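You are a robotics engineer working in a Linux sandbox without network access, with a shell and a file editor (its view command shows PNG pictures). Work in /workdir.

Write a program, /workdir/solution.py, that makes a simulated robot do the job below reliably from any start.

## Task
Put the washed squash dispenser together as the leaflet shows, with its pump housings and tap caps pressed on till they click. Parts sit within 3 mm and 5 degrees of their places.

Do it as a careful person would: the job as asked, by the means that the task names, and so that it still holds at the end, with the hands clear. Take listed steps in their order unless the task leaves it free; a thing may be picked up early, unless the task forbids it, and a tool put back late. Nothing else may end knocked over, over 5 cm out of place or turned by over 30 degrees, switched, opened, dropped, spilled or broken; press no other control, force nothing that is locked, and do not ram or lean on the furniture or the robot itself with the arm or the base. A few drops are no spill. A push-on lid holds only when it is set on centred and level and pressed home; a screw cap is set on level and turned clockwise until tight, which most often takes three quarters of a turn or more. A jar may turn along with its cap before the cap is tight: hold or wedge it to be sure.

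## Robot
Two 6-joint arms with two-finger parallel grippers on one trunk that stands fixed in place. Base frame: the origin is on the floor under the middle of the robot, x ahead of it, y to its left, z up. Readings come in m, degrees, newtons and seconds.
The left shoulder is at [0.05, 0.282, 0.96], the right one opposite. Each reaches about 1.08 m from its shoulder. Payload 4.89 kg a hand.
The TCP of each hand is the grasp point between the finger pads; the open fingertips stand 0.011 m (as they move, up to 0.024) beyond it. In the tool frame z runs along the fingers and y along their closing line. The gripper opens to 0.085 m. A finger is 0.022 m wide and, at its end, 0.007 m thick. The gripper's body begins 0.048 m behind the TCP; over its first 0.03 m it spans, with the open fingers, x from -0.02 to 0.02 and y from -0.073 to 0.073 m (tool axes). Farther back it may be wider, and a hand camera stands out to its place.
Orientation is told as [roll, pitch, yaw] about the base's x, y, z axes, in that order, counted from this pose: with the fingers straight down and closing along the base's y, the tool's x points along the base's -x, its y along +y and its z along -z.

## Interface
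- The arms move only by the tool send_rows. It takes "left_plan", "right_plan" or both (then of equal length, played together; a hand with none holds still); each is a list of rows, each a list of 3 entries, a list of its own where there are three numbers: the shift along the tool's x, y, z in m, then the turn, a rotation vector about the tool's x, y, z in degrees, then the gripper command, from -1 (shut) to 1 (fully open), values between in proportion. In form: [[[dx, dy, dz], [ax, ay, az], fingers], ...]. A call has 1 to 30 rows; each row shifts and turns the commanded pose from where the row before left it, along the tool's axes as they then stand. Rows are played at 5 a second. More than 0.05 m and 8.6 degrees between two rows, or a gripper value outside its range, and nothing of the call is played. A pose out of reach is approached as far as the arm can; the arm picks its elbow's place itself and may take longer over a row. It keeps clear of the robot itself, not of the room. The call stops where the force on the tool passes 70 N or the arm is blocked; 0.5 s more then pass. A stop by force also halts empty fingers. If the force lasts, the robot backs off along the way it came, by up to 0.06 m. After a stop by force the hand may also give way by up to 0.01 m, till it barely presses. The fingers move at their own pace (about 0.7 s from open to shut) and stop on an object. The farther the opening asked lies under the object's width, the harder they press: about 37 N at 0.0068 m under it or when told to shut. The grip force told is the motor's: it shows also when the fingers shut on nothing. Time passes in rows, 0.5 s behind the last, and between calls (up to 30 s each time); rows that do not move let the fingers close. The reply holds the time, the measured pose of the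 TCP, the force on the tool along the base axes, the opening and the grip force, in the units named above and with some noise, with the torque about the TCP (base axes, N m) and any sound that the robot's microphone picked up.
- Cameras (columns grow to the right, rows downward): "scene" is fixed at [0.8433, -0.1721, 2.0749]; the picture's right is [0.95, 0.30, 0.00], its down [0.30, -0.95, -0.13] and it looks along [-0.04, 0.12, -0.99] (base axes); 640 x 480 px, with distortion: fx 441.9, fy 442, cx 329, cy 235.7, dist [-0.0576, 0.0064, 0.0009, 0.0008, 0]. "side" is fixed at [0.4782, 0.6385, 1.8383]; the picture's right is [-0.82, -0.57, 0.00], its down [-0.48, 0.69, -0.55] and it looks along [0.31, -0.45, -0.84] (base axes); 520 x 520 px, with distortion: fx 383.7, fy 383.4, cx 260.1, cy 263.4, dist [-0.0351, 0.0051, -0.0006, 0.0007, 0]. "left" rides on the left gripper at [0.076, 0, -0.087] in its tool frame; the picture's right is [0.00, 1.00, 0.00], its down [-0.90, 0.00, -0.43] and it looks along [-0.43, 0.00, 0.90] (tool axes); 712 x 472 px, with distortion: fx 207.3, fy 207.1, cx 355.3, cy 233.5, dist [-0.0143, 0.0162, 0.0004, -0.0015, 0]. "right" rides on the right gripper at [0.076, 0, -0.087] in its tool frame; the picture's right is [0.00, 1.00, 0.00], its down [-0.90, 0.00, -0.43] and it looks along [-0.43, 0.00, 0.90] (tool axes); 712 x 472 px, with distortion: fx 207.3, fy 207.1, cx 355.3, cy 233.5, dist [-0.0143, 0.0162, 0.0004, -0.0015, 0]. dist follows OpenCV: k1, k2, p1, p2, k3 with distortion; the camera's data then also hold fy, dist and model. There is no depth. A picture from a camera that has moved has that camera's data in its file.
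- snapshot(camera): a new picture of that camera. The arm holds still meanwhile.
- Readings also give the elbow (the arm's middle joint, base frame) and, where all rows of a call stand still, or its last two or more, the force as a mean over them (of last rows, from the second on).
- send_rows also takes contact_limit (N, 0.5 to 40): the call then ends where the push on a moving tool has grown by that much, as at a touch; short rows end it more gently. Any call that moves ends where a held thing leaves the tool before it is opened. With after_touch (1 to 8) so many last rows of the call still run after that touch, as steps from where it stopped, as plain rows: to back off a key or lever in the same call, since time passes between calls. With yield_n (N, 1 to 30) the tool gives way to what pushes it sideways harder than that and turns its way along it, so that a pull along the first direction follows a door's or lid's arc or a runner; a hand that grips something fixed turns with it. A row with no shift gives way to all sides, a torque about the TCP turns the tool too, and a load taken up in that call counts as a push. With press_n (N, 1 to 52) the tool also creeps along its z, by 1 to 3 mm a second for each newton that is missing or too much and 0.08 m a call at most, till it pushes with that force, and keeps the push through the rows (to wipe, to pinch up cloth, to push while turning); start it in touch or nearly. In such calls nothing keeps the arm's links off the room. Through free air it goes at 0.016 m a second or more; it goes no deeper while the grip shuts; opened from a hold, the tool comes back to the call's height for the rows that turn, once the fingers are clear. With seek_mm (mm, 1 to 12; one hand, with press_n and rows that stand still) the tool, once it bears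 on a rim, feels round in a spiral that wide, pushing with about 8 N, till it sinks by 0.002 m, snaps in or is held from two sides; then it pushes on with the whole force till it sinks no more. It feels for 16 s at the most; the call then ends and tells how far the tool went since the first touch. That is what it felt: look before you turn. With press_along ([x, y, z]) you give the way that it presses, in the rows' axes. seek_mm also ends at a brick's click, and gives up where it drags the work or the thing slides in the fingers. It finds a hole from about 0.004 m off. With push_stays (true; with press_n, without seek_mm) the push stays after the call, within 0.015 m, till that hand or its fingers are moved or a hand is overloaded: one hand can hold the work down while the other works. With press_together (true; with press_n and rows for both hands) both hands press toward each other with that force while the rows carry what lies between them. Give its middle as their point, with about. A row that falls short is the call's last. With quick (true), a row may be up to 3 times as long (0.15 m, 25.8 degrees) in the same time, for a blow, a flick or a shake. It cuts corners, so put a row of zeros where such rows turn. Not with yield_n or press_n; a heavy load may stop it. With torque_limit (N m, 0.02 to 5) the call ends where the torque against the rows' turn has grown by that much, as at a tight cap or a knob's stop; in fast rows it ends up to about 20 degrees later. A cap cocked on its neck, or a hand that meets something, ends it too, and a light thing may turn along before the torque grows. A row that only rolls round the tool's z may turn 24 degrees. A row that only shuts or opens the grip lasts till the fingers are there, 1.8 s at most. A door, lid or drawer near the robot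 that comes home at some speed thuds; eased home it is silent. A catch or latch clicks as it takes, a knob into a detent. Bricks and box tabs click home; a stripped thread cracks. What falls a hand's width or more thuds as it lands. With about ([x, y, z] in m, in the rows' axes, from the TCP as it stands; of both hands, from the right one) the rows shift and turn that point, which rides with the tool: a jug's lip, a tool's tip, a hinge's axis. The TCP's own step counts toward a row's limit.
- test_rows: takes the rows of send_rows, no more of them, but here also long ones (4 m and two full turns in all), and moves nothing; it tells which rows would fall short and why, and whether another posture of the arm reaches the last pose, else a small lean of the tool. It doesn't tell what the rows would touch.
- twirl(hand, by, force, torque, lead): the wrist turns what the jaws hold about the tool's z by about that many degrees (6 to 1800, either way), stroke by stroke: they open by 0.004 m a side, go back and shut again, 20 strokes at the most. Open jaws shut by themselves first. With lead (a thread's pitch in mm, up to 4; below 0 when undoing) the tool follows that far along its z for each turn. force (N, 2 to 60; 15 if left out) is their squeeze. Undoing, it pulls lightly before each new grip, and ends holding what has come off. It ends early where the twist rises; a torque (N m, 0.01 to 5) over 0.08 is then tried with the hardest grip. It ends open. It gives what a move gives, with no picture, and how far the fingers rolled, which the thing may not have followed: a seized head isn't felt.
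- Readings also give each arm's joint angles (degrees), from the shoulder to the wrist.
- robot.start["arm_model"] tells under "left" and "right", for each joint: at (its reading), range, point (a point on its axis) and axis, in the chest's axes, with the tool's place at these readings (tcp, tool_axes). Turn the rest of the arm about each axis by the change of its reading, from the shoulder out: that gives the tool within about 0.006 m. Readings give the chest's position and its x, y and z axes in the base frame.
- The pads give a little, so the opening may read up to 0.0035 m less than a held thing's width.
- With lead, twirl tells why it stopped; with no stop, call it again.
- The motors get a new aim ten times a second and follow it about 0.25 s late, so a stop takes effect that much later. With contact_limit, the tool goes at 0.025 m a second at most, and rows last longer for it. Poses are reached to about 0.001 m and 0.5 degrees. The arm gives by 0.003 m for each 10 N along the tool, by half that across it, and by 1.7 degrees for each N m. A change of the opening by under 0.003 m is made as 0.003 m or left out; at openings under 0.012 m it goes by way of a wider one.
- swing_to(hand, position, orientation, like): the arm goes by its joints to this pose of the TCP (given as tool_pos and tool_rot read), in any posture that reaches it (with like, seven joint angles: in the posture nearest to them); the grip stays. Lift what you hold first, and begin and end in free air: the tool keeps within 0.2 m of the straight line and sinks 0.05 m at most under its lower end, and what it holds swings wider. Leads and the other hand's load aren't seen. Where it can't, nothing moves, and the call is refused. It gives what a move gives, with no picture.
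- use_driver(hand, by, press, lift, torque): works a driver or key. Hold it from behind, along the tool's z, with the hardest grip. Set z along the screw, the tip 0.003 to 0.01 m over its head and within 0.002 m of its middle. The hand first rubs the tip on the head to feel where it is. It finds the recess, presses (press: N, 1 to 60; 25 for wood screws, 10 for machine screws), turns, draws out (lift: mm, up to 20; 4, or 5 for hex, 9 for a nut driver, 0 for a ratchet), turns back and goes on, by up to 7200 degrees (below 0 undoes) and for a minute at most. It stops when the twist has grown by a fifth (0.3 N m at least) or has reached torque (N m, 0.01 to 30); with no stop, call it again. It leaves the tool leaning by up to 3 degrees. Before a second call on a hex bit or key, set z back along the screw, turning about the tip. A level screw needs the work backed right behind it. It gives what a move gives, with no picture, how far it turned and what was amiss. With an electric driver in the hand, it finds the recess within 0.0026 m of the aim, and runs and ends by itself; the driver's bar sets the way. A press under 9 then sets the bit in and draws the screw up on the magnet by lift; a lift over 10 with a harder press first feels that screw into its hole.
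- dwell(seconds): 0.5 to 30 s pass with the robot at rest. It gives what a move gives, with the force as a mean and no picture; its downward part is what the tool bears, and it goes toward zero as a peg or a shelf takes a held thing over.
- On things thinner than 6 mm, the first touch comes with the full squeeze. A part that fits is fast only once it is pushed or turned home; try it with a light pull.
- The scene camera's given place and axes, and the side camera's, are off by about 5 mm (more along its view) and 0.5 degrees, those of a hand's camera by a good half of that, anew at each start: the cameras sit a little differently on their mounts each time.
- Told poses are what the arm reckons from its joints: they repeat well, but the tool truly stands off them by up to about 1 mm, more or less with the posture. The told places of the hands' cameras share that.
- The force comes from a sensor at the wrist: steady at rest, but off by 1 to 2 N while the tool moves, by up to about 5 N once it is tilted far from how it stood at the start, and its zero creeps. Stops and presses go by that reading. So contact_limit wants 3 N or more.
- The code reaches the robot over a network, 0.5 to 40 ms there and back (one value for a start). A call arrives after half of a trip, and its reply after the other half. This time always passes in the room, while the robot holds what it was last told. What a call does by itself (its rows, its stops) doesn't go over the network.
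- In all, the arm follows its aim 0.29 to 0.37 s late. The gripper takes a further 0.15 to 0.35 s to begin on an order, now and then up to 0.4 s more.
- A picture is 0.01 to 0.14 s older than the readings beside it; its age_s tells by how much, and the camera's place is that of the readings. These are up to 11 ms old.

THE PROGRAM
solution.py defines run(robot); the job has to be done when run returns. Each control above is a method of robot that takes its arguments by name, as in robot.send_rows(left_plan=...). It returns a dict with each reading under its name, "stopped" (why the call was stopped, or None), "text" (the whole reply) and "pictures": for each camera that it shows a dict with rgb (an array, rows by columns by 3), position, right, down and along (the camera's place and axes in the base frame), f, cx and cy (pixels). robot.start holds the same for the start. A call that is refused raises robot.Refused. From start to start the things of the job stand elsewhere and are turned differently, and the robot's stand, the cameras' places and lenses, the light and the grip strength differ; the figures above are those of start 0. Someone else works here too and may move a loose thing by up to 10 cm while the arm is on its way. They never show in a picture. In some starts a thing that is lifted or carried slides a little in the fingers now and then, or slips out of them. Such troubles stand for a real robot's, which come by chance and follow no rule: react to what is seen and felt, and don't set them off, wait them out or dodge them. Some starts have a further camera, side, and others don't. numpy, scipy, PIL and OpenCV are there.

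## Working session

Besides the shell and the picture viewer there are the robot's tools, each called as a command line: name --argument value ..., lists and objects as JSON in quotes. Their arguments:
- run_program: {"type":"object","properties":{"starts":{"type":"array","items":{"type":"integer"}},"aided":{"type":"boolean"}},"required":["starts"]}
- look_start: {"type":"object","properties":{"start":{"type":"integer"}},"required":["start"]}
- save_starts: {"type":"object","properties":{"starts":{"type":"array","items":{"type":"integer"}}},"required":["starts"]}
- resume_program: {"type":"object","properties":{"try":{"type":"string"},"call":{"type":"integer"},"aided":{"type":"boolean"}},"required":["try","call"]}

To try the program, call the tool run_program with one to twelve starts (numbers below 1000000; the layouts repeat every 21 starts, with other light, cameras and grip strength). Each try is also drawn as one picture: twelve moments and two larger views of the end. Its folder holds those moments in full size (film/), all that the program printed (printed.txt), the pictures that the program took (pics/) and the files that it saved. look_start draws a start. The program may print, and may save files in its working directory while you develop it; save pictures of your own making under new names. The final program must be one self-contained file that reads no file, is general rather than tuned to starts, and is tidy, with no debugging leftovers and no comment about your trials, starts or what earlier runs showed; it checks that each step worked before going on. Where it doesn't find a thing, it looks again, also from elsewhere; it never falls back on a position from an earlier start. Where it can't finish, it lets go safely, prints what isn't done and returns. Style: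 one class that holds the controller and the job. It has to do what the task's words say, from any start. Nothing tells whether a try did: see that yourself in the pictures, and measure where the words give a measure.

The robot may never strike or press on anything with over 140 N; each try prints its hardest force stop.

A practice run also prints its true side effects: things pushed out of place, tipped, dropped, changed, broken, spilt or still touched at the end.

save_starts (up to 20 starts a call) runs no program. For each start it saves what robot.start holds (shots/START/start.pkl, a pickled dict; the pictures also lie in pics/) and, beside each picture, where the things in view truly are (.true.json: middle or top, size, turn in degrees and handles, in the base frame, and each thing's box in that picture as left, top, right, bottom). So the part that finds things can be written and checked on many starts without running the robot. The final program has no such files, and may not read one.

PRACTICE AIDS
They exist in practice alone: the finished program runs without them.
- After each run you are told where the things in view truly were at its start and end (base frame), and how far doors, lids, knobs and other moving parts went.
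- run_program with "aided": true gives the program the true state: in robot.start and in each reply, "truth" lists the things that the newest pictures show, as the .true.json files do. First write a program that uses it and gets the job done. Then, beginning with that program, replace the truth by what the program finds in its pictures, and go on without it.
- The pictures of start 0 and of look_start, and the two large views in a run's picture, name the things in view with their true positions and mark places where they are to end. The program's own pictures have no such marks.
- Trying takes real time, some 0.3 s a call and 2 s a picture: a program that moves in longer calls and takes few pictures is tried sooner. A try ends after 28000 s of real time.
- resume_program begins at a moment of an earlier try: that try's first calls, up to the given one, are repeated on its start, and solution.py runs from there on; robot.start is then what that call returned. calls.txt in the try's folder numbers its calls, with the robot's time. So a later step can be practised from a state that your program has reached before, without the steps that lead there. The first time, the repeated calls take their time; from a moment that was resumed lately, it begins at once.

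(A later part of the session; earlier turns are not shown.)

```bash
cd /workdir && cat src/a_geometry.py src/b_outlines.py
```

```text
"""Puts the squash dispenser together in the leaflet's order.

Each part is found with the hand cameras, gripped with the fingers leaning, measured in the hand,
lowered on to its seat by touch and checked there before the next one is fetched.
"""
from contextlib import suppress
from itertools import product
from types import SimpleNamespace as Record

import cv2
import numpy as np
from scipy.sparse import coo_matrix
from scipy.sparse.csgraph import dijkstra
from scipy.spatial import cKDTree
from scipy.spatial.transform import Rotation

MM = 0.001
UP = np.array([0.0, 0.0, 1.0])
TABLE = 0.74
SIDE = {"left": 1, "right": -1}

# ---------------------------------------------------------------- poses


def frame(position=(0, 0, 0), rotation=None):
    pose = np.eye(4)
    pose[:3, 3] = position
    if rotation is not None:
        pose[:3, :3] = rotation
    return pose


def turn(axes, degrees):
    return Rotation.from_euler(axes, degrees, degrees=True).as_matrix()


def spin(vector):
    return Rotation.from_rotvec(vector, degrees=True).as_matrix()


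def spin_of(rotation):
    return Rotation.from_matrix(rotation).as_rotvec(degrees=True)


def upright(position=(0, 0, 0), yaw=0.0):
    return frame(position, turn("z", yaw))


def shifted(poses, shift):
    poses = poses.copy()
    poses[..., :3, 3] += shift
    return poses


def inverse(pose):
    return np.linalg.inv(pose)


def apply(poses, points):
    return np.asarray(points) @ np.swapaxes(poses[..., :3, :3], -1, -2) + (
        poses[..., None, :3, 3] if poses.ndim > 2 else poses[:3, 3])


def yaw_of(pose):
    return np.degrees(np.arctan2(pose[1, 0], pose[0, 0]))


def tilt_of(poses):
    return np.degrees(np.arccos(np.clip(poses[..., 2, 2], -1, 1)))


def lies(pose):
    """Whether a part at this pose is on its side."""
    return tilt_of(pose) > 45


def apart(first, second):
    return np.linalg.norm(first[..., :3, 3] - second[..., :3, 3], axis=-1)


def angle_between(first, second):
    trace = (first[..., :3, :3] * second[..., :3, :3]).sum((-1, -2))
    return np.degrees(np.arccos(np.clip((trace - 1) / 2, -1, 1)))


# ---------------------------------------------------------------- arm and hand
# A posture is: pan (degrees), how far the forearm's end is out and up from the shoulder (m),
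# and the wrist's pitch, swing and roll (degrees).

FINGERS_DOWN = np.diag([-1.0, 1.0, -1.0])
UPPER_ARM, FOREARM, WRIST_ASIDE, WRIST_AHEAD, HAND = 0.425, 0.392, 0.134, 0.1, 0.242
STRETCH = UPPER_ARM + FOREARM
OPEN = 0.085
CAMERA_MOUNT = frame([0.0764, 0, -0.0868], turn("y", -25.57) @ turn("z", 90))


def leaning(heading, lean):
    """Tool axes with the camera towards the heading, the fingers leaning that way and closing level."""
    return turn("yz", [-lean, heading]) @ FINGERS_DOWN @ turn("z", 180)


def shoulder(hand):
    return np.array([0.06, 0.42 * SIDE[hand], 0.96])


def posture_for(hand, poses):
    x, y, z = (poses[..., :3, i] for i in range(3))
    wrist = poses[..., :3, 3] - HAND * z - shoulder(hand)
    radius = np.maximum(np.hypot(wrist[..., 0], wrist[..., 1]), WRIST_ASIDE)
    pan = np.arctan2(wrist[..., 1], wrist[..., 0]) + SIDE[hand] * np.arcsin(WRIST_ASIDE / radius)
    ahead = np.stack([np.cos(pan), np.sin(pan), 0 * pan], -1)
    left = np.cross(UP, ahead)
    axis = np.cross(z, left)
    axis /= np.linalg.norm(axis, axis=-1, keepdims=True) + 1e-9
    wrist = wrist - WRIST_AHEAD * axis
    pitch = np.arctan2(axis[..., 2], (axis * ahead).sum(-1))
    swing = np.arcsin(np.clip((z * left).sum(-1), -1, 1))
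    roll = np.arctan2((axis * y).sum(-1), -(axis * x).sum(-1))
    return np.stack([np.degrees(pan), (wrist * ahead).sum(-1), wrist[..., 2], *np.degrees([pitch, swing, roll])], -1)


def arm_at(hand, postures):
    """Tool poses for postures, and the corners of the arm from the elbow to the wrist."""
    pan, out, up, pitch, swing, roll = np.moveaxis(postures[..., None], -2, 0)
    pan, pitch, swing, roll = np.radians([pan, pitch, swing, roll])
    ahead = np.concatenate([np.cos(pan), np.sin(pan), 0 * pan], -1)
    left = np.cross(UP, ahead)
    span = np.hypot(out, up)
    lift = np.arctan2(out, up) - np.arccos(np.clip((span**2 + UPPER_ARM**2 - FOREARM**2) / (2 * span * UPPER_ARM), -1, 1))
    elbow = shoulder(hand) + UPPER_ARM * (ahead * np.sin(lift) + UP * np.cos(lift))
    first = shoulder(hand) + out * ahead + up * UP
    second = first - SIDE[hand] * WRIST_ASIDE * left
    axis = ahead * np.cos(pitch) + UP * np.sin(pitch)
    third = second + WRIST_AHEAD * axis
    z = (ahead * np.sin(pitch) - UP * np.cos(pitch)) * np.cos(swing) + left * np.sin(swing)
    x = -axis * np.cos(roll) - np.cross(z, axis) * np.sin(roll)
    poses = np.zeros(z.shape[:-1] + (4, 4))
    poses[..., :3, :] = np.stack([x, np.cross(z, x), z, third + HAND * z], -1)
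    poses[..., 3, 3] = 1
    return poses, np.stack([elbow, first, second, third], -2)


def strain(postures, spare=1.0):
    """The cost of postures that come near the arm's limits; endless where less than the spare is left."""
    pan, out, up, pitch, swing, roll = np.moveaxis(postures, -1, 0)
    room = np.stack([(STRETCH - 0.002 - np.hypot(out, up)) / 0.008, (out - 0.12) / 0.02, (70 - np.abs(pan)) / 3,
                     (65 - np.abs(pitch - 20)) / 3, (66 - np.abs(swing)) / 3, (169 - np.abs(roll)) / 3], -1)
    return np.where(room.min(-1) < spare, np.inf, (np.clip(1 - room / 6, 0, 1) ** 2).sum(-1))


def raised(posture, height):
    """The posture with the wrist that much higher, drawn in as far as the arm's length asks."""
    pan, out, up, *wrist = posture
    up = min(up + height, 0.9 * STRETCH)
    return np.array([pan, min(out, np.sqrt((STRETCH - 0.01) ** 2 - up**2)), up, *wrist])


def routes(start, end):
    """Postures to pass from start to end: arched more and more, then also drawn in or with the pan on its own."""
    arches = sorted(product((0, 0.05, 0.1, 0.16, 0.23, 0.3), repeat=2), key=sum)
    ends = [(raised(start, first), raised(end, last)) for first, last in arches]
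    yield from ends
    for scale, (a, b) in product(([1, 0.75, 1, 1, 1, 1], [1, 0.5, 1, 1, 1, 1]), ends):
        yield a, a * scale, b * scale, b
    for a, b in ends:
        yield a, np.r_[a[0], b[1:]], b
        yield a, np.r_[b[0], a[1:]], b


def through(hand, postures, step):
    """Postures a row apart on the straight legs between these ones."""
    path = []
    for start, end in zip(postures, postures[1:]):
        poses = arm_at(hand, np.linspace(start, end, 21))[0]
        rows = 20 * max(apart(poses[1:], poses[:-1]).max() / step, angle_between(poses[1:], poses[:-1]).max() / 8)
        path.extend(np.linspace(start, end, int(rows) + 2)[1:])


def swivel(hand, start, end):
    """How the tool turns between two poses, the way round that the wrist allows: by how many degrees about
    the vertical, and by which rotation vector of its own."""
    pan, *_, roll = posture_for(hand, end) - posture_for(hand, start)
    yaw = np.degrees(np.arctan2(end[1, 1], end[0, 1]) - np.arctan2(start[1, 1], start[0, 1]))
    yaw += 360 * round((pan - roll - yaw) / 360)
    return yaw, spin_of(start[:3, :3].T @ turn("z", -yaw) @ end[:3, :3])


def cheapest_chain(pairs, weights, count):
    """The nodes on the cheapest way from the first of so many to the second; none where they aren't joined."""
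    usable = np.isfinite(weights)
    graph = coo_matrix((weights[usable], tuple(pairs[usable].T)), (count, count))
    before = dijkstra(graph, directed=False, indices=1, return_predecessors=True)[1]
    chain = [0]
    while chain[-1] > 1 or len(chain) == 1:
        chain.append(before[chain[-1]])
    return chain if chain[-1] == 1 else []


def fingertip(gap):
    """How far the fingertips stand beyond the TCP at this opening."""
    return np.sqrt(0.0575**2 - (gap / 2 - 0.0055) ** 2) - 0.033


def pinch(point, heading, lean, gap):
    """The tool's pose with the point under the pads and the lowest finger corner level with it."""
    axes = leaning(heading, lean)
    edge = axes @ [-0.009 * np.clip(lean / 45, -1, 1), 0, fingertip(gap)]
    corner = axes @ [-0.011 * np.sign(lean), 0, fingertip(gap)]
    return frame(np.array(point) - [edge[0], edge[1], corner[2]], axes)


def hand_blocks(gap):
    """Convex pieces that cover the gripper as its own camera sees it (tool axes)."""
    y, tip = gap / 2 / MM, fingertip(gap) / MM
    outlines = [(12, [(y, tip), (y + 8, tip), (y + 8, tip - 38), (y, tip - 38)]),
                (8, [(y + 6, tip - 6), (y + 14, tip - 12), (y + 15, tip - 38), (y + 28, tip - 46), (y + 6, tip - 50)]),
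                (19, [(y + 1, tip - 42), (y + 13, tip - 38), (y + 16, tip - 46), (20, -80), (5, -75)]),
                (14, [(y + 18, tip - 46), (y + 31, tip - 45), (max(y + 30, 60), -75), (y + 18, -75)]),
                (20, [(0, -48), (24, -48), (30, -75), (0, -75)])]
    return [np.array([(x, side * b, c) for x in (-half, half) for b, c in points]) * MM
            for half, points in outlines for side in (-1, 1)]


def finger_balls(gap):
    """Balls (x, y, z, radius in tool axes) that fill the two fingers."""
    y, tip = gap / 2 / MM, fingertip(gap) / MM
    balls = [(x, y + 4, tip - back, 4) for x in (-7.5, 7.5) for back in (3.5, 14, 25, 36)]
    balls += [(0, y + 6, tip - 15, 8), (0, y + 8, tip - 30, 9)]
    return np.array([(x, side * b, c, r) for x, b, c, r in balls for side in (-1, 1)]) * MM


def body_balls(gap):
    """Balls that fill the rest of the hand: knuckles, palm, camera and shaft."""
    y, tip = gap / 2 / MM, fingertip(gap) / MM
    pairs = [(x, b, c, r) for x in (-8, 8) for b, c, r in
             ((y + 10, tip - 48, 11), (y + 24, tip - 51, 9), (max(y + 20, 48), -72, 12), (32, -74, 14), (12, -62, 14))]
    pairs += [(x, 10, c, 13) for x in (-49, -36) for c in (-90, -108)] + [(0, 12, -105, 34)]
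    middle = [(81, 0, -97, 22), (55, 0, -112, 16), (0, 0, -135, 41), (0, 0, -170, 44), (0, 0, -205, 52)]
    return np.array([(x, side * b, c, r) for x, b, c, r in pairs for side in (-1, 1)] + middle) * MM


# ---------------------------------------------------------------- solids (mm, in the part's frame)


def box(colour, half_x, half_y, low, high, at=(0, 0), radius=0, wall=np.inf):
    return Record(colour=colour, centre=np.array([*at, (low + high) / 2]) * MM, radius=radius * MM, wall=wall * MM,
                  half=np.array([half_x, half_y, (high - low) / 2]) * MM)


def rod(colour, radius, low, high, at=(0, 0), wall=np.inf):
    return box(colour, 0, 0, low, high, at, radius, wall)


def distance(solid, points):
    """Signed distance from points to a solid."""
    x, y, z = np.moveaxis(np.abs(points - solid.centre) - solid.half, -1, 0)
    flat = np.hypot(np.maximum(x, 0), np.maximum(y, 0)) + np.minimum(np.maximum(x, y), 0) - solid.radius
    flat = np.maximum(flat, -flat - solid.wall)
    return np.hypot(np.maximum(flat, 0), np.maximum(z, 0)) + np.minimum(np.maximum(flat, z), 0)


def skin(solid, spacing=0.03):
    """Points that are spread over a solid, its corners included."""
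    x, y, z = (np.linspace(-half, half, int(np.ceil(2 * half / spacing)) + 1) for half in solid.half)
    if solid.radius:
        angles = np.linspace(0, 2 * np.pi, 12, endpoint=False)
        return solid.centre + [(solid.radius * np.cos(a), solid.radius * np.sin(a), c) for a in angles for c in z]
    return solid.centre + list(product(x, y, z))


# ---------------------------------------------------------------- outlines (mm, in the part's frame)
# An edge is (points, tangents, outward directions, channel); eye is the camera's place.

HUBS = (63, -63)
TAP = (-128, 0)
BOWL_MIDDLE = (-21, 0)


def ring(radius, z, colour, inward=False, at=(0, 0), keep=None):
    angle = np.linspace(0, 2 * np.pi, int(np.clip(2.5 * radius, 20, 64)), endpoint=False)
    out = np.c_[np.cos(angle), np.sin(angle), 0 * angle]
    points = np.array([*at, z]) + radius * out
    chosen = np.ones(len(out), bool) if keep is None else keep(points, -out if inward else out)
    return points[chosen], np.cross(UP, out)[chosen], (-out if inward else out)[chosen], colour


def stroke(a, b, out, colour, count=16):
    a, b = np.array(a, float), np.array(b, float)
    along = np.linspace(0.08, 0.92, count)[:, None]
    return (a + (b - a) * along, np.tile((b - a) / np.linalg.norm(b - a), (count, 1)),
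            np.tile(np.array(out, float), (count, 1)), colour)


def facing(eye, wanted=True):
    return lambda points, out: (((eye - points) * out).sum(1) > 0) == wanted


def flanks(eye, radius, low, high, colour, at=(0, 0)):
    """The two straight sides of a cylinder's silhouette."""
    away = eye[:2] - at
    if np.linalg.norm(away) * (high - low) < 4 * np.linalg.norm(eye - [*at, high]) or np.linalg.norm(away) < 1.5 * radius:
        return []
    edges = []
    for side in (-1, 1):
        angle = np.arctan2(away[1], away[0]) + side * np.arccos(radius / np.linalg.norm(away))
        out = np.array([np.cos(angle), np.sin(angle), 0])
        foot = np.array([*at, 0]) + radius * out
        edges.append(stroke(foot + low * UP, foot + high * UP, out, colour, 6))
    return edges


def drum(eye, radius, low, high, colour):
    return [ring(radius, high, colour, keep=facing(eye, eye[2] < high)),
            ring(radius, low, colour, keep=facing(eye, eye[2] > low))] + flanks(eye, radius, low, high, colour)


def slab(eye, half_x, half_y, low, high, colour, centre=0.0):
    edges = []
    for out, along in (((1, 0), (0, 1)), ((-1, 0), (0, 1)), ((0, 1), (1, 0)), ((0, -1), (1, 0))):
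        middle = np.array(out) * (half_x, half_y) + (centre, 0)
        reach = np.array(along) * (half_x, half_y)
        z = low if (eye[:2] - middle) @ out > 0 else high
        edges.append(stroke([*(middle - reach), z], [*(middle + reach), z], [*out, 0], colour,
                            int(8 + reach.sum() / 4)))
    return edges


def offset(edges, eye, shift):
    return [(points + shift, *rest) for points, *rest in edges(eye - shift)]


def clear_of(eye, edges, radius, low, high, colour):
    """The edges without what a drum hides of them, and without what is lost against it in its own colour."""
    kept = []
    for points, tangents, outs, shade in edges:
        rays = points - eye
        first, last = np.clip(np.sort((np.array([low, high]) - eye[2]) / rays[:, 2:]), 0, 2 if shade == colour else 0.99).T
        nearest = np.clip(-rays[:, :2] @ eye[:2] / (rays[:, :2] ** 2).sum(1), first, last)
        clear = (first == last) | (np.hypot(*(eye[:2] + nearest[:, None] * rays[:, :2]).T) > radius)
        kept.append((points[clear], tangents[clear], outs[clear], shade))
    return kept


def drums(*sections, mouths=()):
    """The outline from any side of one drum, or two on one axis, with the mouths (radius, z) of their bores."""
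    def edges(eye):
        found = [drum(eye, *section) for section in sections]
        if len(sections) > 1:
            found = [clear_of(eye, own, *other) for own, other in zip(found, sections[::-1])]
        return sum(found, []) + [ring(radius, z, sections[0][3], True) for radius, z in mouths
                                 if (eye[2] - z if z else -eye[2]) > 0.6 * np.hypot(*eye[:2])]
    return edges


def seal_edges(eye):
    near, far = (9, 0.5) if eye[2] > 5 else (0.5, 9)
    return drum(eye, 29, 0.5, 9.3, "red") + [ring(23.1, near, "red", True, keep=facing(eye, False)),
                                             ring(23.1, far, "red", True, keep=facing(eye))]


def seated_seal_edges(eye):
    return clear_of(eye, drum(eye, 29.2, 0.5, 9.3, "red"), 24, 10, 30, "light")


def bush_edges(eye):
    return [ring(5.95, 14, "white"), ring(3.2, 14, "white", True)]


def shaded_bush_edges(eye):
    return [ring(6, 14, "any"), ring(3.6, 0, "any", True)]


def seated_bush_edges(eye):
    return [ring(5.95, 14, "any"), ring(3.8, 14, "white", True)]


def impeller_edges(eye):
    return drum(eye, 17.9, 0, 6.5, "dark")


def housing_edges(eye):
    return drum(eye, 25.3, 0.3, 27.3, "blue") + [ring(6.3, 40, "blue", True)]


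def tube_edges(eye):
    return [ring(6, 64, "white"), ring(3.8, 64, "white", True)] + flanks(eye, 6, 20, 60, "white")


def piston_edges(eye):
    return ([ring(5.9, 44, "white", keep=facing(eye, False)), ring(6.8, 0.5, "red", keep=facing(eye))]
            + flanks(eye, 6, 24, 44, "white") + flanks(eye, 6.8, 0, 22, "red"))


def cap_edges(eye):
    return drum(eye, 16.8, 0, 24, "dark") + drum(eye, 9.7, 24, 30, "red")


def pan_edges(eye):
    return slab(eye, 28, 105, 0.5, 21.7, "dark")


def grid_edges(eye):
    return slab(eye, 23.5, 100.5, 0, 17, "steel")


def grid_outline(eye):
    return grid_edges(eye) + slab(eye, 11, 7, 17, 31, "dark")


def lid_edges(eye):
    return slab(eye, 71.7, 58.7, 7.7, 10, "dark")


def tap_edges(eye):
    return [ring(12.3, 44, "white", at=TAP), ring(7.5, 44, "white", True, at=TAP)]


def filled_tap_edges(eye):
    return [ring(12.3, 44, "white", at=TAP)] + flanks(eye, 12.3, 24, 44, "white", TAP)


def rim_edges(eye):
    return slab(eye, 70.2, 56.7, 134.7, 134.7, "white", BOWL_MIDDLE[0])


def bowl_edges(eye):
    return [ring(35, 9.7, "light", keep=facing(eye, False)), ring(29.6, 9.7, "light", True)] + tap_edges(eye) + rim_edges(eye)


def bowl_outline(eye):
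    return [ring(35, 5, "light"), ring(29.6, 5, "light", True)] + offset(drums((12.3, 0, 44, "white")), eye, [*TAP, 0]) + rim_edges(eye)


def base_edges(eye, housings=()):
    """housings: the sides (y) of the hubs that a housing hides."""
    edges = []
    for y in HUBS:
        edges += offset(housing_edges, eye, [0, y, 159.5]) if y in housings else [ring(21.8, 163, "light", at=(0, y))]
    if eye[0] < 50:
        edges.append(stroke([55.4, -115, 133.5], [55.4, 115, 133.5], [1, 0, 0], "dark", 30))
    z = 0 if eye[0] < -171 else 10
    if eye[0] < -80:
        edges.append(stroke([-171.4, -128, z], [-171.4, 128, z], [-1, 0, 0], "dark", 30))
    for side in (-1, 1):
        if side * eye[1] < 120:
            edges.append(stroke([-85, side * 129, 139], [45, side * 129, 139], [0, side, 0], "dark", 20))
        if eye[0] < -100:
            z = 0 if side * eye[1] > 130 else 10
            edges.append(stroke([-171, side * 130.4, z], [-105, side * 130.4, z], [0, side, 0], "dark", 10))
    return edges


# Straight edges of one open finger and the palm: two ends, the outward direction and the number of samples.
GRIPPER_LINES = [
    ((12.09, -71.54, -59.43), (12.11, -73.58, -43.15), (0.7, -0.7, -0.1), 16),
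    ((-11.56, -59.94, -55.39), (-11.58, -61.69, -41.83), (-0.5, 0.8, 0.1), 12),
    ((17.04, -39.35, -54.9), (16.9, -30.83, -64.94), (0.2, -0.7, -0.6), 12),
    ((16.66, -30.55, -46.85), (16.7, -21.04, -57.95), (0.0, 0.8, 0.7), 12),
    ((-9.12, -41.9, 3.91), (-9.94, -42.29, -25.84), (-0.4, 0.9, 0.0), 12),
    ((7.1, -42.06, 10.6), (-6.6, -42.23, 10.95), (0.0, 0.9, 0.4), 6),
    ((11.85, -47.55, 7.58), (10.74, -42.38, 8.99), (0.8, 0.0, 0.6), 5),
    ((7.38, -55.86, -10.14), (7.2, -56.02, -21.95), (0.6, -0.8, 0.0), 6),
    ((7.48, -66.29, -32.35), (6.66, -61.72, -29.75), (0.7, -0.2, 0.7), 6),
    ((10.01, -14.39, -47.32), (9.82, -8.0, -47.19), (0.5, 0.0, 0.9), 6),
    ((9.91, -6.28, -47.7), (9.72, -1.28, -48.94), (0.4, 0.2, 0.9), 5),
]


def gripper_edges(eye):
    return [stroke(*(np.array(line[:3]) * [1, side, 1]), "dark", line[3]) for line in GRIPPER_LINES for side in (-1, 1)]
```

```bash
cd /workdir && cat src/c_parts.py src/d_cameras.py
```

```text
# ---------------------------------------------------------------- the parts
# The base's frame lies on the table between the hubs with x to the back; a bowl's lies in its hole.

ROUND = 0
LEANS = {40: 0.0, 32: 0.2, 48: 0.3, 24: 0.6, 55: 0.8, 14: 1.2, -15: 1.4, -24: 1.0, -32: 1.0, -40: 1.2}


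def pinches(rest, point, heading, width, extra=0.0, room=16):
    """The grasps, in the part's frame, for a pinch at this point of a part that rests like this.
    extra: what they cost beyond their lean. room: how much wider than the part the fingers come."""
    point, width = np.array(point) * MM, width * MM
    return [Record(width=width, opening=min(OPEN, width + room * MM), cost=cost + extra, pivot=inverse(rest) @ upright(point, heading),
                   tool=inverse(rest) @ pinch(point, heading, lean, width)) for lean, cost in LEANS.items()]


def askew_cost(grasp, degrees):
    """The wider a part is, the less readily it turns between the fingers; and they need room to come askew."""
    return np.inf if degrees * MM > 1.15 * (grasp.opening - grasp.width) else degrees / 12 * (0.5 + (grasp.width / 0.02) ** 2)


def stance(rest, grips, period, askew=(0,)):
    """A way in which a part rests. grips: point, heading and width of each pinch. period: the turn after which
    it looks the same. askew: by how much the fingers may be turned on it, as it turns between them."""
    grasps = [grasp for grip in grips for grasp in pinches(rest, *grip)]
    yaws = list(product(range(0, 360, period or 10), askew))
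    return Record(rest=rest, grasps=grasps, turns=np.array([inverse(rest) @ upright(yaw=yaw + more) @ rest for yaw, more in yaws]),
                  turn_costs=np.array([[askew_cost(grasp, abs(more)) for _, more in yaws] for grasp in grasps]))


def resting(sort, axes):
    """The pose of a part that is turned like this, with its middle over the origin and its lowest point level with it."""
    return frame(-axes @ sort.middle - ((sort.skin - sort.middle) @ axes[2]).min() * UP, axes)


def tipped(sort, tilt):
    """The stance of a round part that is tipped so far: it is pinched across its axis or, on its side, also end to end."""
    rest, length = resting(sort, turn("y", tilt)), 2 * sort.middle[2] / MM
    holds = [((0, point[1], z), 0, width, abs(4 * z / length - 2)) for (point, _, width), z in product(sort.grips, sort.holds)]
    if abs(tilt - 90) < 10:
        holds.append(((0, 0, length / 2), 90, length, 2))
    grips = []
    for point, heading, *more in holds:
        x, y, z = apply(rest, np.array(point) * MM) / MM
        grips += [((x, y, max(1.8, z - 6)), heading + back, *more) for back in (0, 180)]
    if tilt == 180:
        return stance(rest, grips[::2], ROUND)
    return stance(rest, grips, 180 if sort.reversible and tilt == 90 else 360, (0, -18, 18) if 35 < tilt < 145 else (0, -18, 18, -36, 36))


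def stance_at(sort, pose):
    """The stance of a part at this pose, and the pose made to agree with it."""
    if sort.period:
        return sort.standing, pose
    middle, axis = apply(pose, sort.middle), pose[:3, 2] * (-1 if sort.reversible and pose[2, 2] < 0 else 1)
    tilt = np.degrees(np.arccos(np.clip(axis[2], -1, 1)))
    tilt = 0 if tilt < 15 else 180 if tilt > 165 else 90 if abs(tilt - 90) < 4 else tilt
    axes = turn("yz", [tilt, np.degrees(np.arctan2(axis[1], axis[0]))])
    return tipped(sort, tilt) if tilt else sort.standing, frame(middle - axes @ sort.middle, axes)


def kind(name, solids, edges=None, period=ROUND, grips=(), parent="base", seats=(), rim=0, askew=(0,), **more):
    """A sort of part and how it is fitted; lengths are given in mm.

    period, grips, askew: its stance when it stands. foot: its height over the table then.
    outline: its edges from any side. tilts: how far it may be tipped after a fall. holds: the heights on it
    at which it is then pinched. reversible: its ends are alike. halfway: the tilt and height at which it is
    let go where one grasp can't stand it up.
    seats: its places in the parent's frame. rim: how far over the seat it first meets it when off centre.
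    play: its room to the sides there. above: how high over the seat it arrives. aside: how far it is held
    aside to see the seat. guide: the parent's edges that show the seat. force: the hardest push that it gets.
    slant: the sideways share of that push. probe: the push that tells a tight fit from the rim.
    clicks: it is home when it snaps. shoulders: the gap and height at which two fingertips can push it down.
    sink: how far they push it beyond the place where it is let go. plain: its outline shows wherever it is held."""
    more = {"play": 0.5, "above": 35, "aside": 30, "guide": None, "force": 6, "slant": 0.0, "probe": 3, "clicks": False,
            "shoulders": None, "sink": 0, "foot": 0, "held_edges": edges, "seated_edges": edges, "outline": edges,
            "tilts": (0,), "holds": (), "reversible": False, "halfway": (90, 3), "heavy": False, "plain": False, **more}
    more.update({key: more[key] * MM for key in ("play", "above", "aside", "sink", "foot")})
    points, standing = np.vstack([skin(solid) for solid in solids]), stance(frame(), grips, period, askew)
    middle = np.r_[solids[0].centre[:2], points[:, 2].max() / 2]
    return Record(name=name, solids=solids, edges=edges, period=period, parent=parent, standing=standing, grasps=standing.grasps,
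                  seats=[frame(np.array(seat) * MM) for seat in seats], rim=rim * MM, turns=standing.turns[::len(askew)],
                  skin=points, size=np.hypot(*points[:, :2].T).max(), grips=grips,
                  middle=middle, bulk=np.linalg.norm(points - middle, axis=1).max(), **more)


def on_hubs(z):
    return [(0, y, z) for y in HUBS]


BASE = kind("base", [box("", 76, 130, 0, 135, (-21, 0)), box("dark", 113, 130, 0, 19, (-58, 0))]
            + [box("", 65, 4.5, 135, 142, (-20, y)) for y in (125, 0, -125)]
            + [rod("pale", 22, 135, 165, (0, y)) for y in HUBS], base_edges, 360)
RACK = kind("rack", [box("blue", 20, 50, 0, 3)] + [rod("", 10, 0, 20, (0, y)) for y in (25, -25)], period=180)
PAN = kind("drip pan", [box("dark", 28, 105, 0, 22)], pan_edges, 180,
           [((0, y, 11), 0, 3) for y in (103.5, -103.5)], seats=[(-132, 0, 12)], rim=7, play=0.9, force=5, tilts=(0, 20))
GRID = kind("drip grid", [box("pale", 23.5, 100.5, 0, 17), box("", 11, 7, 17, 31)], grid_edges, 180,
            [((0, 0, 20), 0, 14)], seats=[(-132, 0, 16)], rim=18, play=0.9, above=45, plain=True,
            outline=grid_outline, tilts=(0, 20))
SEAL = kind("bowl seal", [rod("red", 29, 0, 10, wall=6)], seal_edges,
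            grips=[((0, y, 5), 0, 6) for y in (25.5, -25.5)], seats=on_hubs(160), rim=5,
            seated_edges=seated_seal_edges, force=7, probe=7, shoulders=(47, 10), sink=25,
            tilts=(0, 20, 40, 60, 80), holds=(5,), reversible=True)
BUSH = kind("pump bush", [rod("pale", 6, 0, 14)], bush_edges, grips=[((0, 0, 4), 0, 12)],
            seats=on_hubs(165), rim=15, held_edges=shaded_bush_edges, seated_edges=seated_bush_edges, force=30, probe=12,
            outline=drums((6, 0, 14, "white"), mouths=[(3.2, 0), (3.2, 14)]), tilts=(0, 45, 90), holds=(10, 12), reversible=True)
IMPELLER = kind("impeller", [rod("dark", 18, 0, 12)], impeller_edges, grips=[((0, 0, 3), 0, 36)],
                seats=on_hubs(165), rim=14, force=35, probe=17, shoulders=(18, 7),
                outline=drums((17.9, 0, 6, "any"), mouths=[(6.2, 0), (6.2, 12)]),
                tilts=(0, 25, 50, 75, 105, 130, 155, 180), holds=(4,), halfway=(72, 12))
HOUSING = kind("pump housing", [rod("blue", 25.7, 0, 28), rod("", 10.3, 28, 41)], housing_edges,
               grips=[((0, 0, 8), 0, 51.5)], seats=on_hubs(160), rim=5, above=40, force=55, probe=20,
               clicks=True, shoulders=(25, 28), tilts=(0, 25, 55, 90, 115, 140, 180), holds=(16,),
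               outline=drums((25.3, 0.3, 27.3, "blue"), (10.2, 27.3, 41, "blue"), mouths=[(6.3, 40)]))
TUBE = kind("spray tube", [rod("pale", 6, 0, 64)], tube_edges, grips=[((0, 0, 25), 0, 12)], parent="pump housing",
            seats=[(0, 0, 26.5)], rim=14, play=0.4, guide=housing_edges, foot=5, force=30, probe=12,
            outline=drums((6, 0, 64, "white"), mouths=[(3.8, 0), (3.8, 64)]), tilts=(0, 30, 60, 78, 90), holds=(36, 47, 58), reversible=True)
BOWL = kind("dispenser bowl", [box("", 70, 57, 0, 135, BOWL_MIDDLE), rod("", 12.4, 0, 44, TAP), box("", 14, 7, 0, 18, (-104, 0))],
            bowl_edges, 360,
            [((-21, y, 115), heading, 3) for y in (55.5, -55.5) for heading in (0, 180)]
            + [((x, 0, 115), heading, 3) for x in (47.5, -89.5) for heading in (90, -90)],
            seats=on_hubs(135), rim=10, play=0.8, above=128, heavy=True, plain=True, outline=bowl_outline, tilts=(0, 90))
PISTON = kind("tap piston", [rod("red", 7, 0, 22), rod("pale", 6, 22, 45)], piston_edges, grips=[((0, 0, 36), 0, 12)],
              parent="dispenser bowl", seats=[(*TAP, 12)], rim=32, above=50, guide=tap_edges,
              outline=drums((6.8, 0, 22, "red"), (6, 22, 45, "white")), tilts=(0, 55, 75, 90, 110, 130, 180), holds=(35.5,))
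CAP = kind("tap cap", [rod("dark", 17, 0, 24.5), rod("red", 10, 24.5, 31)], cap_edges, grips=[((0, 0, 5), 0, 34)],
           parent="dispenser bowl", seats=[(*TAP, 38)], rim=6, guide=filled_tap_edges, force=50, slant=0.8, clicks=True,
           outline=drums((16.8, 0, 24, "dark"), (9.7, 24, 30, "red")), tilts=(0, 25, 55, 90, 130, 180), holds=(16,))
LID = kind("bowl lid", [box("dark", 72, 59, 0, 10), box("", 30, 7, 10, 29)], lid_edges, 180,
           [((0, 0, 15), 90, 60), ((0, 0, 15), 0, 14), *(((x, 0, 15), 0, 14, 1.5, 60) for x in (-15, 0, 15))],
           parent="dispenser bowl", seats=[(*BOWL_MIDDLE, 127.3)], askew=(0, -20, 20, -38, 38),
           rim=7.7, play=0.7, aside=90, guide=rim_edges, force=10, plain=True, tilts=(0, 15))

LEAFLET_ORDER = (PAN, GRID, SEAL, SEAL, BUSH, BUSH, IMPELLER, IMPELLER, HOUSING, HOUSING, TUBE, TUBE,
                 BOWL, BOWL, PISTON, PISTON, CAP, CAP, LID, LID)
SEARCH_ORDER = (BOWL, LID, PAN, GRID, HOUSING, TUBE, RACK, SEAL, CAP, IMPELLER, PISTON, BUSH)

# What the arms keep out of: in the base's frame the leaflet, the table, the wall, its shelf and the pins ...
LEAFLET = kind("leaflet", [box("", 200, 320, 0, 110, (380, 440)), box("", 170, 320, 0, 320, (410, 440))])
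ROOM = ([box("", 450, 700, -300, 0, (120, 0)), box("", 1500, 100, -700, 2000, (0, -950)), box("", 400, 200, -700, 480, (-975, -785))]
        + [rod("", 3, 165, 180, (0, y)) for y in HUBS] + LEAFLET.solids)
# ... and in the robot's frame its trunk and the arm that rests.
TRUNK = box("", 160, 160, 0, 1700)
RESTING_ARM = {hand: box("", 330, 140, 950, 1500, (180, -350 * SIDE[hand])) for hand in SIDE}


# ---------------------------------------------------------------- cameras

# Each channel is a mix of red, green and blue in which a part stands out from what lies round it.
CHANNELS = {"dark": (-0.5, -0.5, 0), "light": (0.33, 0.33, 0.33), "any": (0.33, 0.33, 0.33),
            "white": (0, 0, 1), "red": (1, -1.3, 0), "blue": (-0.55, 0, 1), "steel": (-1.1, 0, 1.6)}


def make_view(picture, pose):
    rgb = np.asarray(picture["rgb"])
    return Record(rgb=rgb, pose=pose, focal=np.array([picture["f"], picture.get("fy", picture["f"])]),
                  centre=np.array([picture["cx"], picture["cy"]]), dist=np.array(picture.get("dist", [0.0] * 5)),
                  free=np.ones(rgb.shape[:2], np.uint8), channels={})


def project(view, points):
    local = (points - view.pose[:3, 3]) @ view.pose[:3, :3]
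    depth = np.maximum(local[..., 2], 1e-3)
    x, y = local[..., 0] / depth, local[..., 1] / depth
    r2 = np.minimum(x * x + y * y, 5.0)
    k1, k2, p1, p2, k3 = view.dist
    gain = 1 + r2 * (k1 + r2 * (k2 + r2 * k3))
    bent = np.stack([x * gain + 2 * p1 * x * y + p2 * (r2 + 2 * x * x),
                     y * gain + p1 * (r2 + 2 * y * y) + 2 * p2 * x * y], -1)
    return np.clip(bent * view.focal + view.centre, -5000, 5000)


def sample(image, pixels, mode=cv2.INTER_LINEAR):
    grid = pixels.astype(np.float32).reshape(-1, pixels.shape[-2], 2)
    values = cv2.remap(image, grid, None, mode, borderMode=cv2.BORDER_CONSTANT, borderValue=0)
    return values.reshape(pixels.shape[:-1] + image.shape[2:])


def cover(view, points, margin=3):
    """Mark the convex hull of these points as hiding what lies behind it."""
    hull = cv2.convexHull(project(view, points).astype(np.int32))
    cv2.fillConvexPoly(view.free, hull, 0)
    cv2.polylines(view.free, [hull], True, 0, 2 * margin + 1)


def channel(view, name):
    if name not in view.channels:
        mix = view.rgb.astype(np.float32) @ np.array(CHANNELS[name], np.float32)
        view.channels[name] = cv2.GaussianBlur(mix, (0, 0), 0.6)
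    return view.channels[name]


def outline_in(view, edges, pose):
    """Each edge of a part at this pose: its points, their pixels, the outward normals there and its channel."""
    for points, tangents, outs, colour in edges(apply(inverse(pose), view.pose[:3, 3]) / MM):
        if len(points):
            pixels, ahead, outside = (project(view, apply(pose, (points + 0.1 * step) * MM)) for step in (0, tangents, outs))
            normal = (ahead - pixels)[:, ::-1] * [-1, 1]
            normal *= np.where((normal * (outside - pixels)).sum(1) < 0, -1, 1)[:, None]
            yield points * MM, pixels, normal / (np.linalg.norm(normal, axis=1, keepdims=True) + 1e-12), colour


def match_edges(view, edges, pose, reach):
    """For each visible outline point the nearest strong edge along its normal in the picture."""
    steps = np.arange(-reach - 1, reach + 1.01, 0.25)
    found = []
    for points, pixels, normal, colour in outline_in(view, edges, pose):
        seen = sample(view.free, pixels, cv2.INTER_NEAREST) > 0
        if not seen.any():
            continue
        points, pixels, normal = points[seen], pixels[seen], normal[seen]
        along = normal[:, ::-1] * [-1, 1]
        line = pixels[:, None] + steps[:, None] * normal[:, None]
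        profile = sum(sample(channel(view, colour), line + k * along[:, None], cv2.INTER_CUBIC) for k in (-1, 0, 1)) / 3
        drop = profile[:, :-4] - profile[:, 4:]
        if colour == "any":
            drop = np.abs(drop)
        before, here, after = drop[:, :-2], drop[:, 1:-1], drop[:, 2:]
        merit = here * ((here >= before) & (here > after)) * np.exp(-0.5 * (steps[3:-3] / reach) ** 2)
        best = np.arange(len(merit)), merit.argmax(1)
        offset = steps[3:-3][best[1]] + 0.125 * (before - after)[best] / np.minimum((before - 2 * here + after)[best], -1e-6)
        strength = np.where(merit[best] > 0, here[best], 0)
        found.append(np.c_[points, pixels + np.clip(offset, -reach - 1, reach + 1)[:, None] * normal, normal, strength])
    return np.vstack(found) if found else np.zeros((0, 8))


def fit(edges, views, guess, spread, reaches=(5, 3, 2, 1.5), pivot=frame()):
    """Move a part from the guess till its outline lies on the edges in the views.

    spread: how far the guess may be off along (mm) and about (degrees) the axes of the pivot, a frame
    on the part. reaches: how far edges are sought in each round (pixels)."""
    def moved(x):
        return guess @ pivot @ frame(x[:3] * MM, spin(x[3:])) @ inverse(pivot)

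    def misses(x):
        pose = moved(x)
        return np.concatenate([((project(view, apply(pose, m[:, :3])) - m[:, 3:5]) * m[:, 5:7]).sum(1)
                               for view, m in zip(views, matches)])

    x, stiffness = np.zeros(6), 1 / np.maximum(spread, 1e-3) ** 2
    for reach in reaches:
        matches = [match_edges(view, edges, moved(x), reach) for view in views]
        if sum(map(len, matches)) < 8:
            return Record(pose=guess, score=0.0, count=0)
        strength = np.concatenate([m[:, 7] for m in matches])
        trust = np.clip((strength - 2) / 10, 0, 1)
        miss = misses(x)
        slope = np.stack([(misses(x + 1e-3 * step) - miss) / 1e-3 for step in np.eye(6)], 1)
        change = np.zeros(6)
        for width in np.geomspace(reach, max(0.35, reach / 6), 6):
            weight = trust / (1 + ((miss + slope @ change) / width) ** 2) / max(1.0, reach / 2) ** 2
            normal = slope.T @ (slope * weight[:, None]) + np.diag(stiffness)
            change = -np.linalg.solve(normal, slope.T @ (weight * miss) + stiffness * x)
        x = x + change
    good = (np.abs(misses(x)) < 0.8) & (strength > 4)
    return Record(pose=moved(x), score=good.mean(), count=int(good.sum()))
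```

```bash
cd /workdir && cat src/e_finder.py
```

```text
def camera_mount(picture):
    """Where a hand's camera truly sits, from how it sees the open fingers."""
    seen = fit(gripper_edges, [make_view(picture, CAMERA_MOUNT)], np.eye(4), [3, 3, 3, 0.3, 0.3, 0.3], (20, 14, 8, 4, 2, 1.5))
    return inverse(seen.pose) @ CAMERA_MOUNT


# ---------------------------------------------------------------- finding parts on the table

COLOURS = ("red", "blue", "dark", "pale")


def plane(area, cell, z=0.0, border=0):
    """A grid of points at the height z over an area and so many cells beyond it."""
    counts = [int(half / cell) + border for half in area.half]
    x, y = np.meshgrid(*(cell * np.arange(-count, count + 1) for count in counts), indexing="ij")
    return apply(area.pose, np.stack([x, y, np.full_like(x, z)], -1).reshape(-1, 3)).reshape(*x.shape, 3)


def tell_colours(view, table):
    """Note for each pixel how far it is red, blue, dark or pale beside the wood of the table."""
    levels = np.log(cv2.GaussianBlur(view.rgb.astype(np.float32), (0, 0), 0.6) + 12)
    pixels = project(view, plane(table, 0.01))
    wood = sample(levels, pixels)[sample(view.free, pixels, cv2.INTER_NEAREST) > 0]
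    wood = wood if len(wood) > 20 else levels.reshape(-1, 3)
    warmth = wood[:, 0] - wood[:, 2]
    r, g, b = np.moveaxis(levels - np.median(wood[warmth >= np.median(warmth)], 0), -1, 0)
    red = np.clip((r - g - 0.1) / 0.35, 0, 1)
    blue = np.clip((b - r - 0.55) / 0.4, 0, 1)
    grey = np.clip((b - r - 0.1) / 0.17, 0, 1) * (1 - blue)
    dim, black = (np.clip((-(r + g + b) / 3 - start) / 0.35, 0, 1) for start in (0.15, 0.5))
    dark = np.maximum(dim * grey, black * (1 - red) * (1 - blue))
    view.colours = np.stack([red, blue, dark, grey * (1 - black)], -1).astype(np.float32)


def colours_at(views, points):
    """For a grid of points: how far the views agree on each colour, and how far one of them rules it out."""
    total, weights, absent = 0, 1e-6, 0
    for view in views:
        pixels = project(view, points)
        seen, colours = sample(view.free, pixels, cv2.INTER_NEAREST)[..., None], sample(view.colours, pixels)
        weight = seen / ((points - view.pose[:3, 3]) ** 2).sum(-1, keepdims=True)
        total, weights = total + weight * colours, weights + weight
        absent = np.maximum(absent, seen * (1 - colours))
    return Record(present=np.float32(total / weights), absent=np.float32(np.where(weights > 1e-3, absent, 0.6)))


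def candidates(sort, views, area, count, rest):
    """Likely poses in the area, with their scores: there each of the part's solids is filled with
    its colour, and that colour ends round it. rest: how the part lies on the table."""
    corners = apply(rest, sort.skin)
    size = np.hypot(corners[:, 0], corners[:, 1]).max()
    cell = 0.002 if size < 0.04 else 0.004
    period = 360 if lies(rest) else sort.period
    yaws = np.arange(0, max(period, 1), np.degrees(2.5 * cell / size))
    heights = corners[:, 2].min() + np.ptp(corners[:, 2]) * np.array([0.1, 0.54, 0.9])
    border = int(size / cell) + 6
    layers = [colours_at(views, plane(area, cell, z, border)) for z in heights]
    near = np.stack([plane(Record(pose=np.eye(4), half=(0, 0)), cell, z, border) for z in heights])

    def share(images, masks):
        return sum(cv2.filter2D(image, -1, mask / masks.sum())[border:-border, border:-border]
                   for image, mask in zip(images, masks) if mask.any())

    def match(solid, points):
        colour, depth = COLOURS.index(solid.colour), distance(solid, points) / cell
        inside = np.clip(0.5 - depth, 0, 1)
        round_it = (np.abs(depth - 2.8) < 1.3) * (inside.max((1, 2), keepdims=True) > 0.5)
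        hiding = {other.colour for other in sort.solids if other.colour and other.centre[2] >= solid.centre[2]}
        shown = {name: share([layer.present[..., COLOURS.index(name)] for layer in layers], inside) for name in hiding}
        in_sight = np.maximum(1 + shown[solid.colour] - sum(shown.values()), 0.25)
        return shown[solid.colour] / in_sight * share([layer.absent[..., colour] for layer in layers], 1.0 * round_it) ** 2

    places = plane(area, cell)
    for sector in np.array_split(yaws, max(1, period // 60)):
        scores = [np.min([match(solid, apply(inverse(upright(yaw=yaw) @ rest), near))
                          for solid in sort.solids if solid.colour], 0) for yaw in sector]
        best, which = np.max(scores, 0), np.argmax(scores, 0)
        for _ in range(count):
            at = np.unravel_index(best.argmax(), best.shape)
            yield Record(score=best[at], pose=upright(places[at], yaw_of(area.pose) + sector[which[at]]) @ rest)
            best[np.linalg.norm(places - places[at], axis=-1) < max(size, 0.015)] = -1


def ring_votes(views, points, cell, inner, outer):
    """For a grid of points: how well the views show a pale ring with these radii round each."""
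    spokes = plane(Record(pose=frame(), half=(outer, outer)), cell, border=2)[..., :2]
    radii = np.linalg.norm(spokes, axis=-1, keepdims=True) + 1e-9
    rise, fall = (np.exp(-((radii - radius) / cell) ** 2) for radius in (inner, outer))
    template = spokes / radii * (rise / rise.sum() - fall / fall.sum())
    votes, weights = 0, 3
    for view in views:
        pixels = project(view, points)
        weight = cv2.erode(sample(view.free, pixels, cv2.INTER_NEAREST), None) / ((points - view.pose[:3, 3]) ** 2).sum(-1)
        slopes = np.array(np.gradient(sample(channel(view, "white"), pixels)))
        votes, weights = votes + weight * slopes / np.sqrt((slopes**2).sum(0) + 9), weights + weight
    return np.float32(sum(cv2.filter2D(votes[axis] / weights, -1, template[..., axis]) for axis in (0, 1)))


def bowl_candidates(views, area, count, cell=0.002, border=70):
    """Likely poses of the clear bowls, by the collar round their hole and the mouth of their tap."""
    collars = ring_votes(views, plane(area, cell, 0.0097), cell, 0.0296, 0.035)
    taps = ring_votes(views, plane(area, cell, 0.044, border), cell, 0.0075, 0.0123)
    places, yaws = plane(area, cell), np.radians(np.arange(360))
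    for _ in range(count):
        at = np.unravel_index(collars.argmax(), collars.shape)
        circle = np.add(at, border) + TAP[0] * MM / cell * np.c_[np.cos(yaws), np.sin(yaws)]
        tap = sample(taps, circle[:, ::-1])
        yield Record(score=collars[at] * tap.max() / 2, pose=upright(places[at], yaw_of(area.pose) + tap.argmax()))
        collars[np.linalg.norm(places - places[at], axis=-1) < 0.06] = -1


def fit_standing(sort, views, guess, slack, **options):
    """Fit a part that stands level. slack: how far it may be from the guess (mm, degrees)."""
    return fit(sort.edges, views, guess, [slack, slack, 0.5, 0.01, 0.01, slack if sort.period else 0.01], **options)


def fit_stray(sort, views, guess):
    """Fit a part that may rest in any way."""
    tilt = np.degrees(4 * MM / sort.bulk) + 4
    found = fit(sort.outline, views, guess, [4, 4, 4, tilt, tilt, 4 if sort.period else 0.01], (8, 5, 3, 2, 1.5), frame(sort.middle))
    found.pose = shifted(found.pose, max(0, TABLE - apply(found.pose, sort.skin)[:, 2].min()) * UP)
    return found


def find(sort, views, area, count=1, fallen_too=False):
    """The best poses of a sort of part on the table, by its colours and its outline together."""
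    searches = [bowl_candidates(views, area, count + 2) if sort is BOWL else candidates(sort, views, area, count + 2, frame(sort.foot * UP))]
    if fallen_too and 90 in sort.tilts and not sort.period:
        searches.append(candidates(sort, views, area, count + 2, resting(sort, turn("y", 90))))
    found = [each for search in searches for each in sorted(search, key=lambda each: -each.score)[:count + 8]]
    for each in found if sort.edges else ():
        outline = fit_stray(sort, views, each.pose) if lies(each.pose) else fit_standing(sort, views, each.pose, 4)
        each.pose, each.score = outline.pose, each.score * outline.score
    return best_of(sort, found)[:count]


def best_of(sort, found):
    """The finds, the best first, without those that overlap a better one."""
    chosen = []
    for each in sorted(found, key=lambda each: -each.score):
        if not any(overlap(sort, each.pose, other.pose) for other in chosen):
            chosen.append(each)
    return chosen


def overlap(sort, first, second):
    body = sort.solids[0]
    axis = np.linspace(body.centre * [1, 1, 0], body.centre * [1, 1, 0] + sort.skin[:, 2].max() * UP, 7)
    gaps = apply(first, axis)[:, None, :2] - apply(second, axis)[:, :2]
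    return np.linalg.norm(gaps, axis=-1).min() < 1.9 * (body.half[:2].min() + body.radius)


# ---------------------------------------------------------------- finding a part that has fallen


def heights(things, points):
    """How high over the table the things reach at each of these points."""
    tops = np.zeros(points.shape[:-1])
    for thing in things:
        local = apply(inverse(thing.pose), points)
        for solid in thing.kind.solids if not lies(thing.pose) else ():
            local[..., 2] = solid.centre[2]
            tops = np.maximum(tops, (distance(solid, local) < 0) * (thing.pose[2, 3] + solid.centre[2] + solid.half[2] - TABLE))
    return tops


def in_sight(view, base, points):
    """Whether the view shows these points, past the gripper and the base."""
    rays = np.linspace(points, view.pose[:3, 3], 16)
    clear = distance(BASE.solids[0], apply(inverse(base.pose), rays)).min(0) > -0.004
    return clear & (sample(view.free, project(view, points), cv2.INTER_NEAREST) > 0)


def slopes(view, colour, blur):
    """For each pixel the way in which a channel falls, at about full length wherever there is an edge."""
    if (colour, blur) not in view.channels:
        fall = -np.stack(np.gradient(cv2.GaussianBlur(channel(view, colour), (0, 0), blur))[::-1], -1)
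        view.channels[colour, blur] = fall * view.free[..., None] / np.hypot(np.linalg.norm(fall, axis=-1, keepdims=True), 2.5 / blur)
    return view.channels[colour, blur]


def edge_votes(sort, view, pose, shifts, blur):
    """How well the view shows the outline of a part at the pose when that is shifted by each of these."""
    votes = []
    for points, _, normal, colour in outline_in(view, sort.outline, pose):
        fall = sample(slopes(view, colour, blur), project(view, apply(pose, points[::2]) + shifts[:, None]))
        outward = (fall * normal[::2]).sum(-1)
        votes.append(2 * outward**2 - (fall**2).sum(-1) if colour == "any" else outward)
    return np.hstack(votes).mean(1)


def attitudes(sort, step):
    """The ways in which a part may be turned after a fall, so many degrees apart about the vertical."""
    for tilt in sort.tilts:
        for side in range(0, 360, 90) if sort.period and tilt else (0,):
            period = sort.period or (1 if tilt in (0, 180) else 180 if tilt == 90 and sort.reversible else 360)
            for yaw in np.arange(0, period, step):
                yield turn("zyz", [side, tilt, yaw])


def stray_candidates(sort, views, things, area):
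    """For each way in which a part may be turned, its likeliest pose in a small area, let down on what is there."""
    cell = np.clip(sort.bulk / 7, 0.002, 0.01)
    border = int(sort.bulk / cell) + 2
    ground, places = heights(things, plane(area, cell, border=border)), plane(area, cell)
    middles = (places + (ground[border:-border, border:-border, None] + sort.middle[2]) * UP).reshape(-1, 3)
    centre = middles.mean(0)
    sights = [(view, in_sight(view, things[0], middles), np.linalg.norm(view.pose[:3, 3] - centre)) for view in views]
    sights = sorted(sights, key=lambda sight: -sight[1].mean() / sight[2])[:5]
    for axes in attitudes(sort, np.degrees(2.2 * cell / sort.bulk)):
        rest = resting(sort, axes)
        points = apply(rest, sort.skin)
        cells = np.round(points[:, :2] / cell).astype(int) + border
        lift = np.max([ground[i:i + len(places), j:j + len(places)] - z for (i, j), z in zip(cells, points[:, 2])], 0)
        pose, shifts = frame(centre, area.pose[:3, :3]) @ rest, (places + lift[..., None] * UP).reshape(-1, 3) - centre
        votes = sum(seen * edge_votes(sort, view, pose, shifts, round(0.6 * cell * view.focal[0] / far + 0.3, 1)) for view, seen, far in sights)
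        votes = votes / (sum(seen for _, seen, _ in sights) + 1)
        yield Record(score=votes.max(), pose=shifted(pose, shifts[votes.argmax()]))


def find_stray(sort, views, things, place, tiles=0):
    """The best poses of a part that rests in any way on the table or on the things, of which the base is the first.
    It is sought at a place in the base's frame and so many tiles round it."""
    half, found = 0.035 + sort.bulk / 4, []
    for shift in product(range(-tiles, tiles + 1), repeat=2):
        middle = apply(things[0].pose, [*(place + 2 * half * np.array(shift)), 0])
        area = Record(pose=frame([*middle[:2], TABLE], things[0].pose[:3, :3]), half=(half, half))
        found += sorted(stray_candidates(sort, views, things, area), key=lambda each: -each.score)[:12 if tiles else 30]
    found = sorted(found, key=lambda each: -each.score)[:50]
    for each in found:
        outline = fit_stray(sort, [view for view in views if in_sight(view, things[0], apply(each.pose, [sort.middle]))], each.pose)
        each.pose, each.votes, each.score = outline.pose, each.score, outline.score
    return best_of(sort, found)
```

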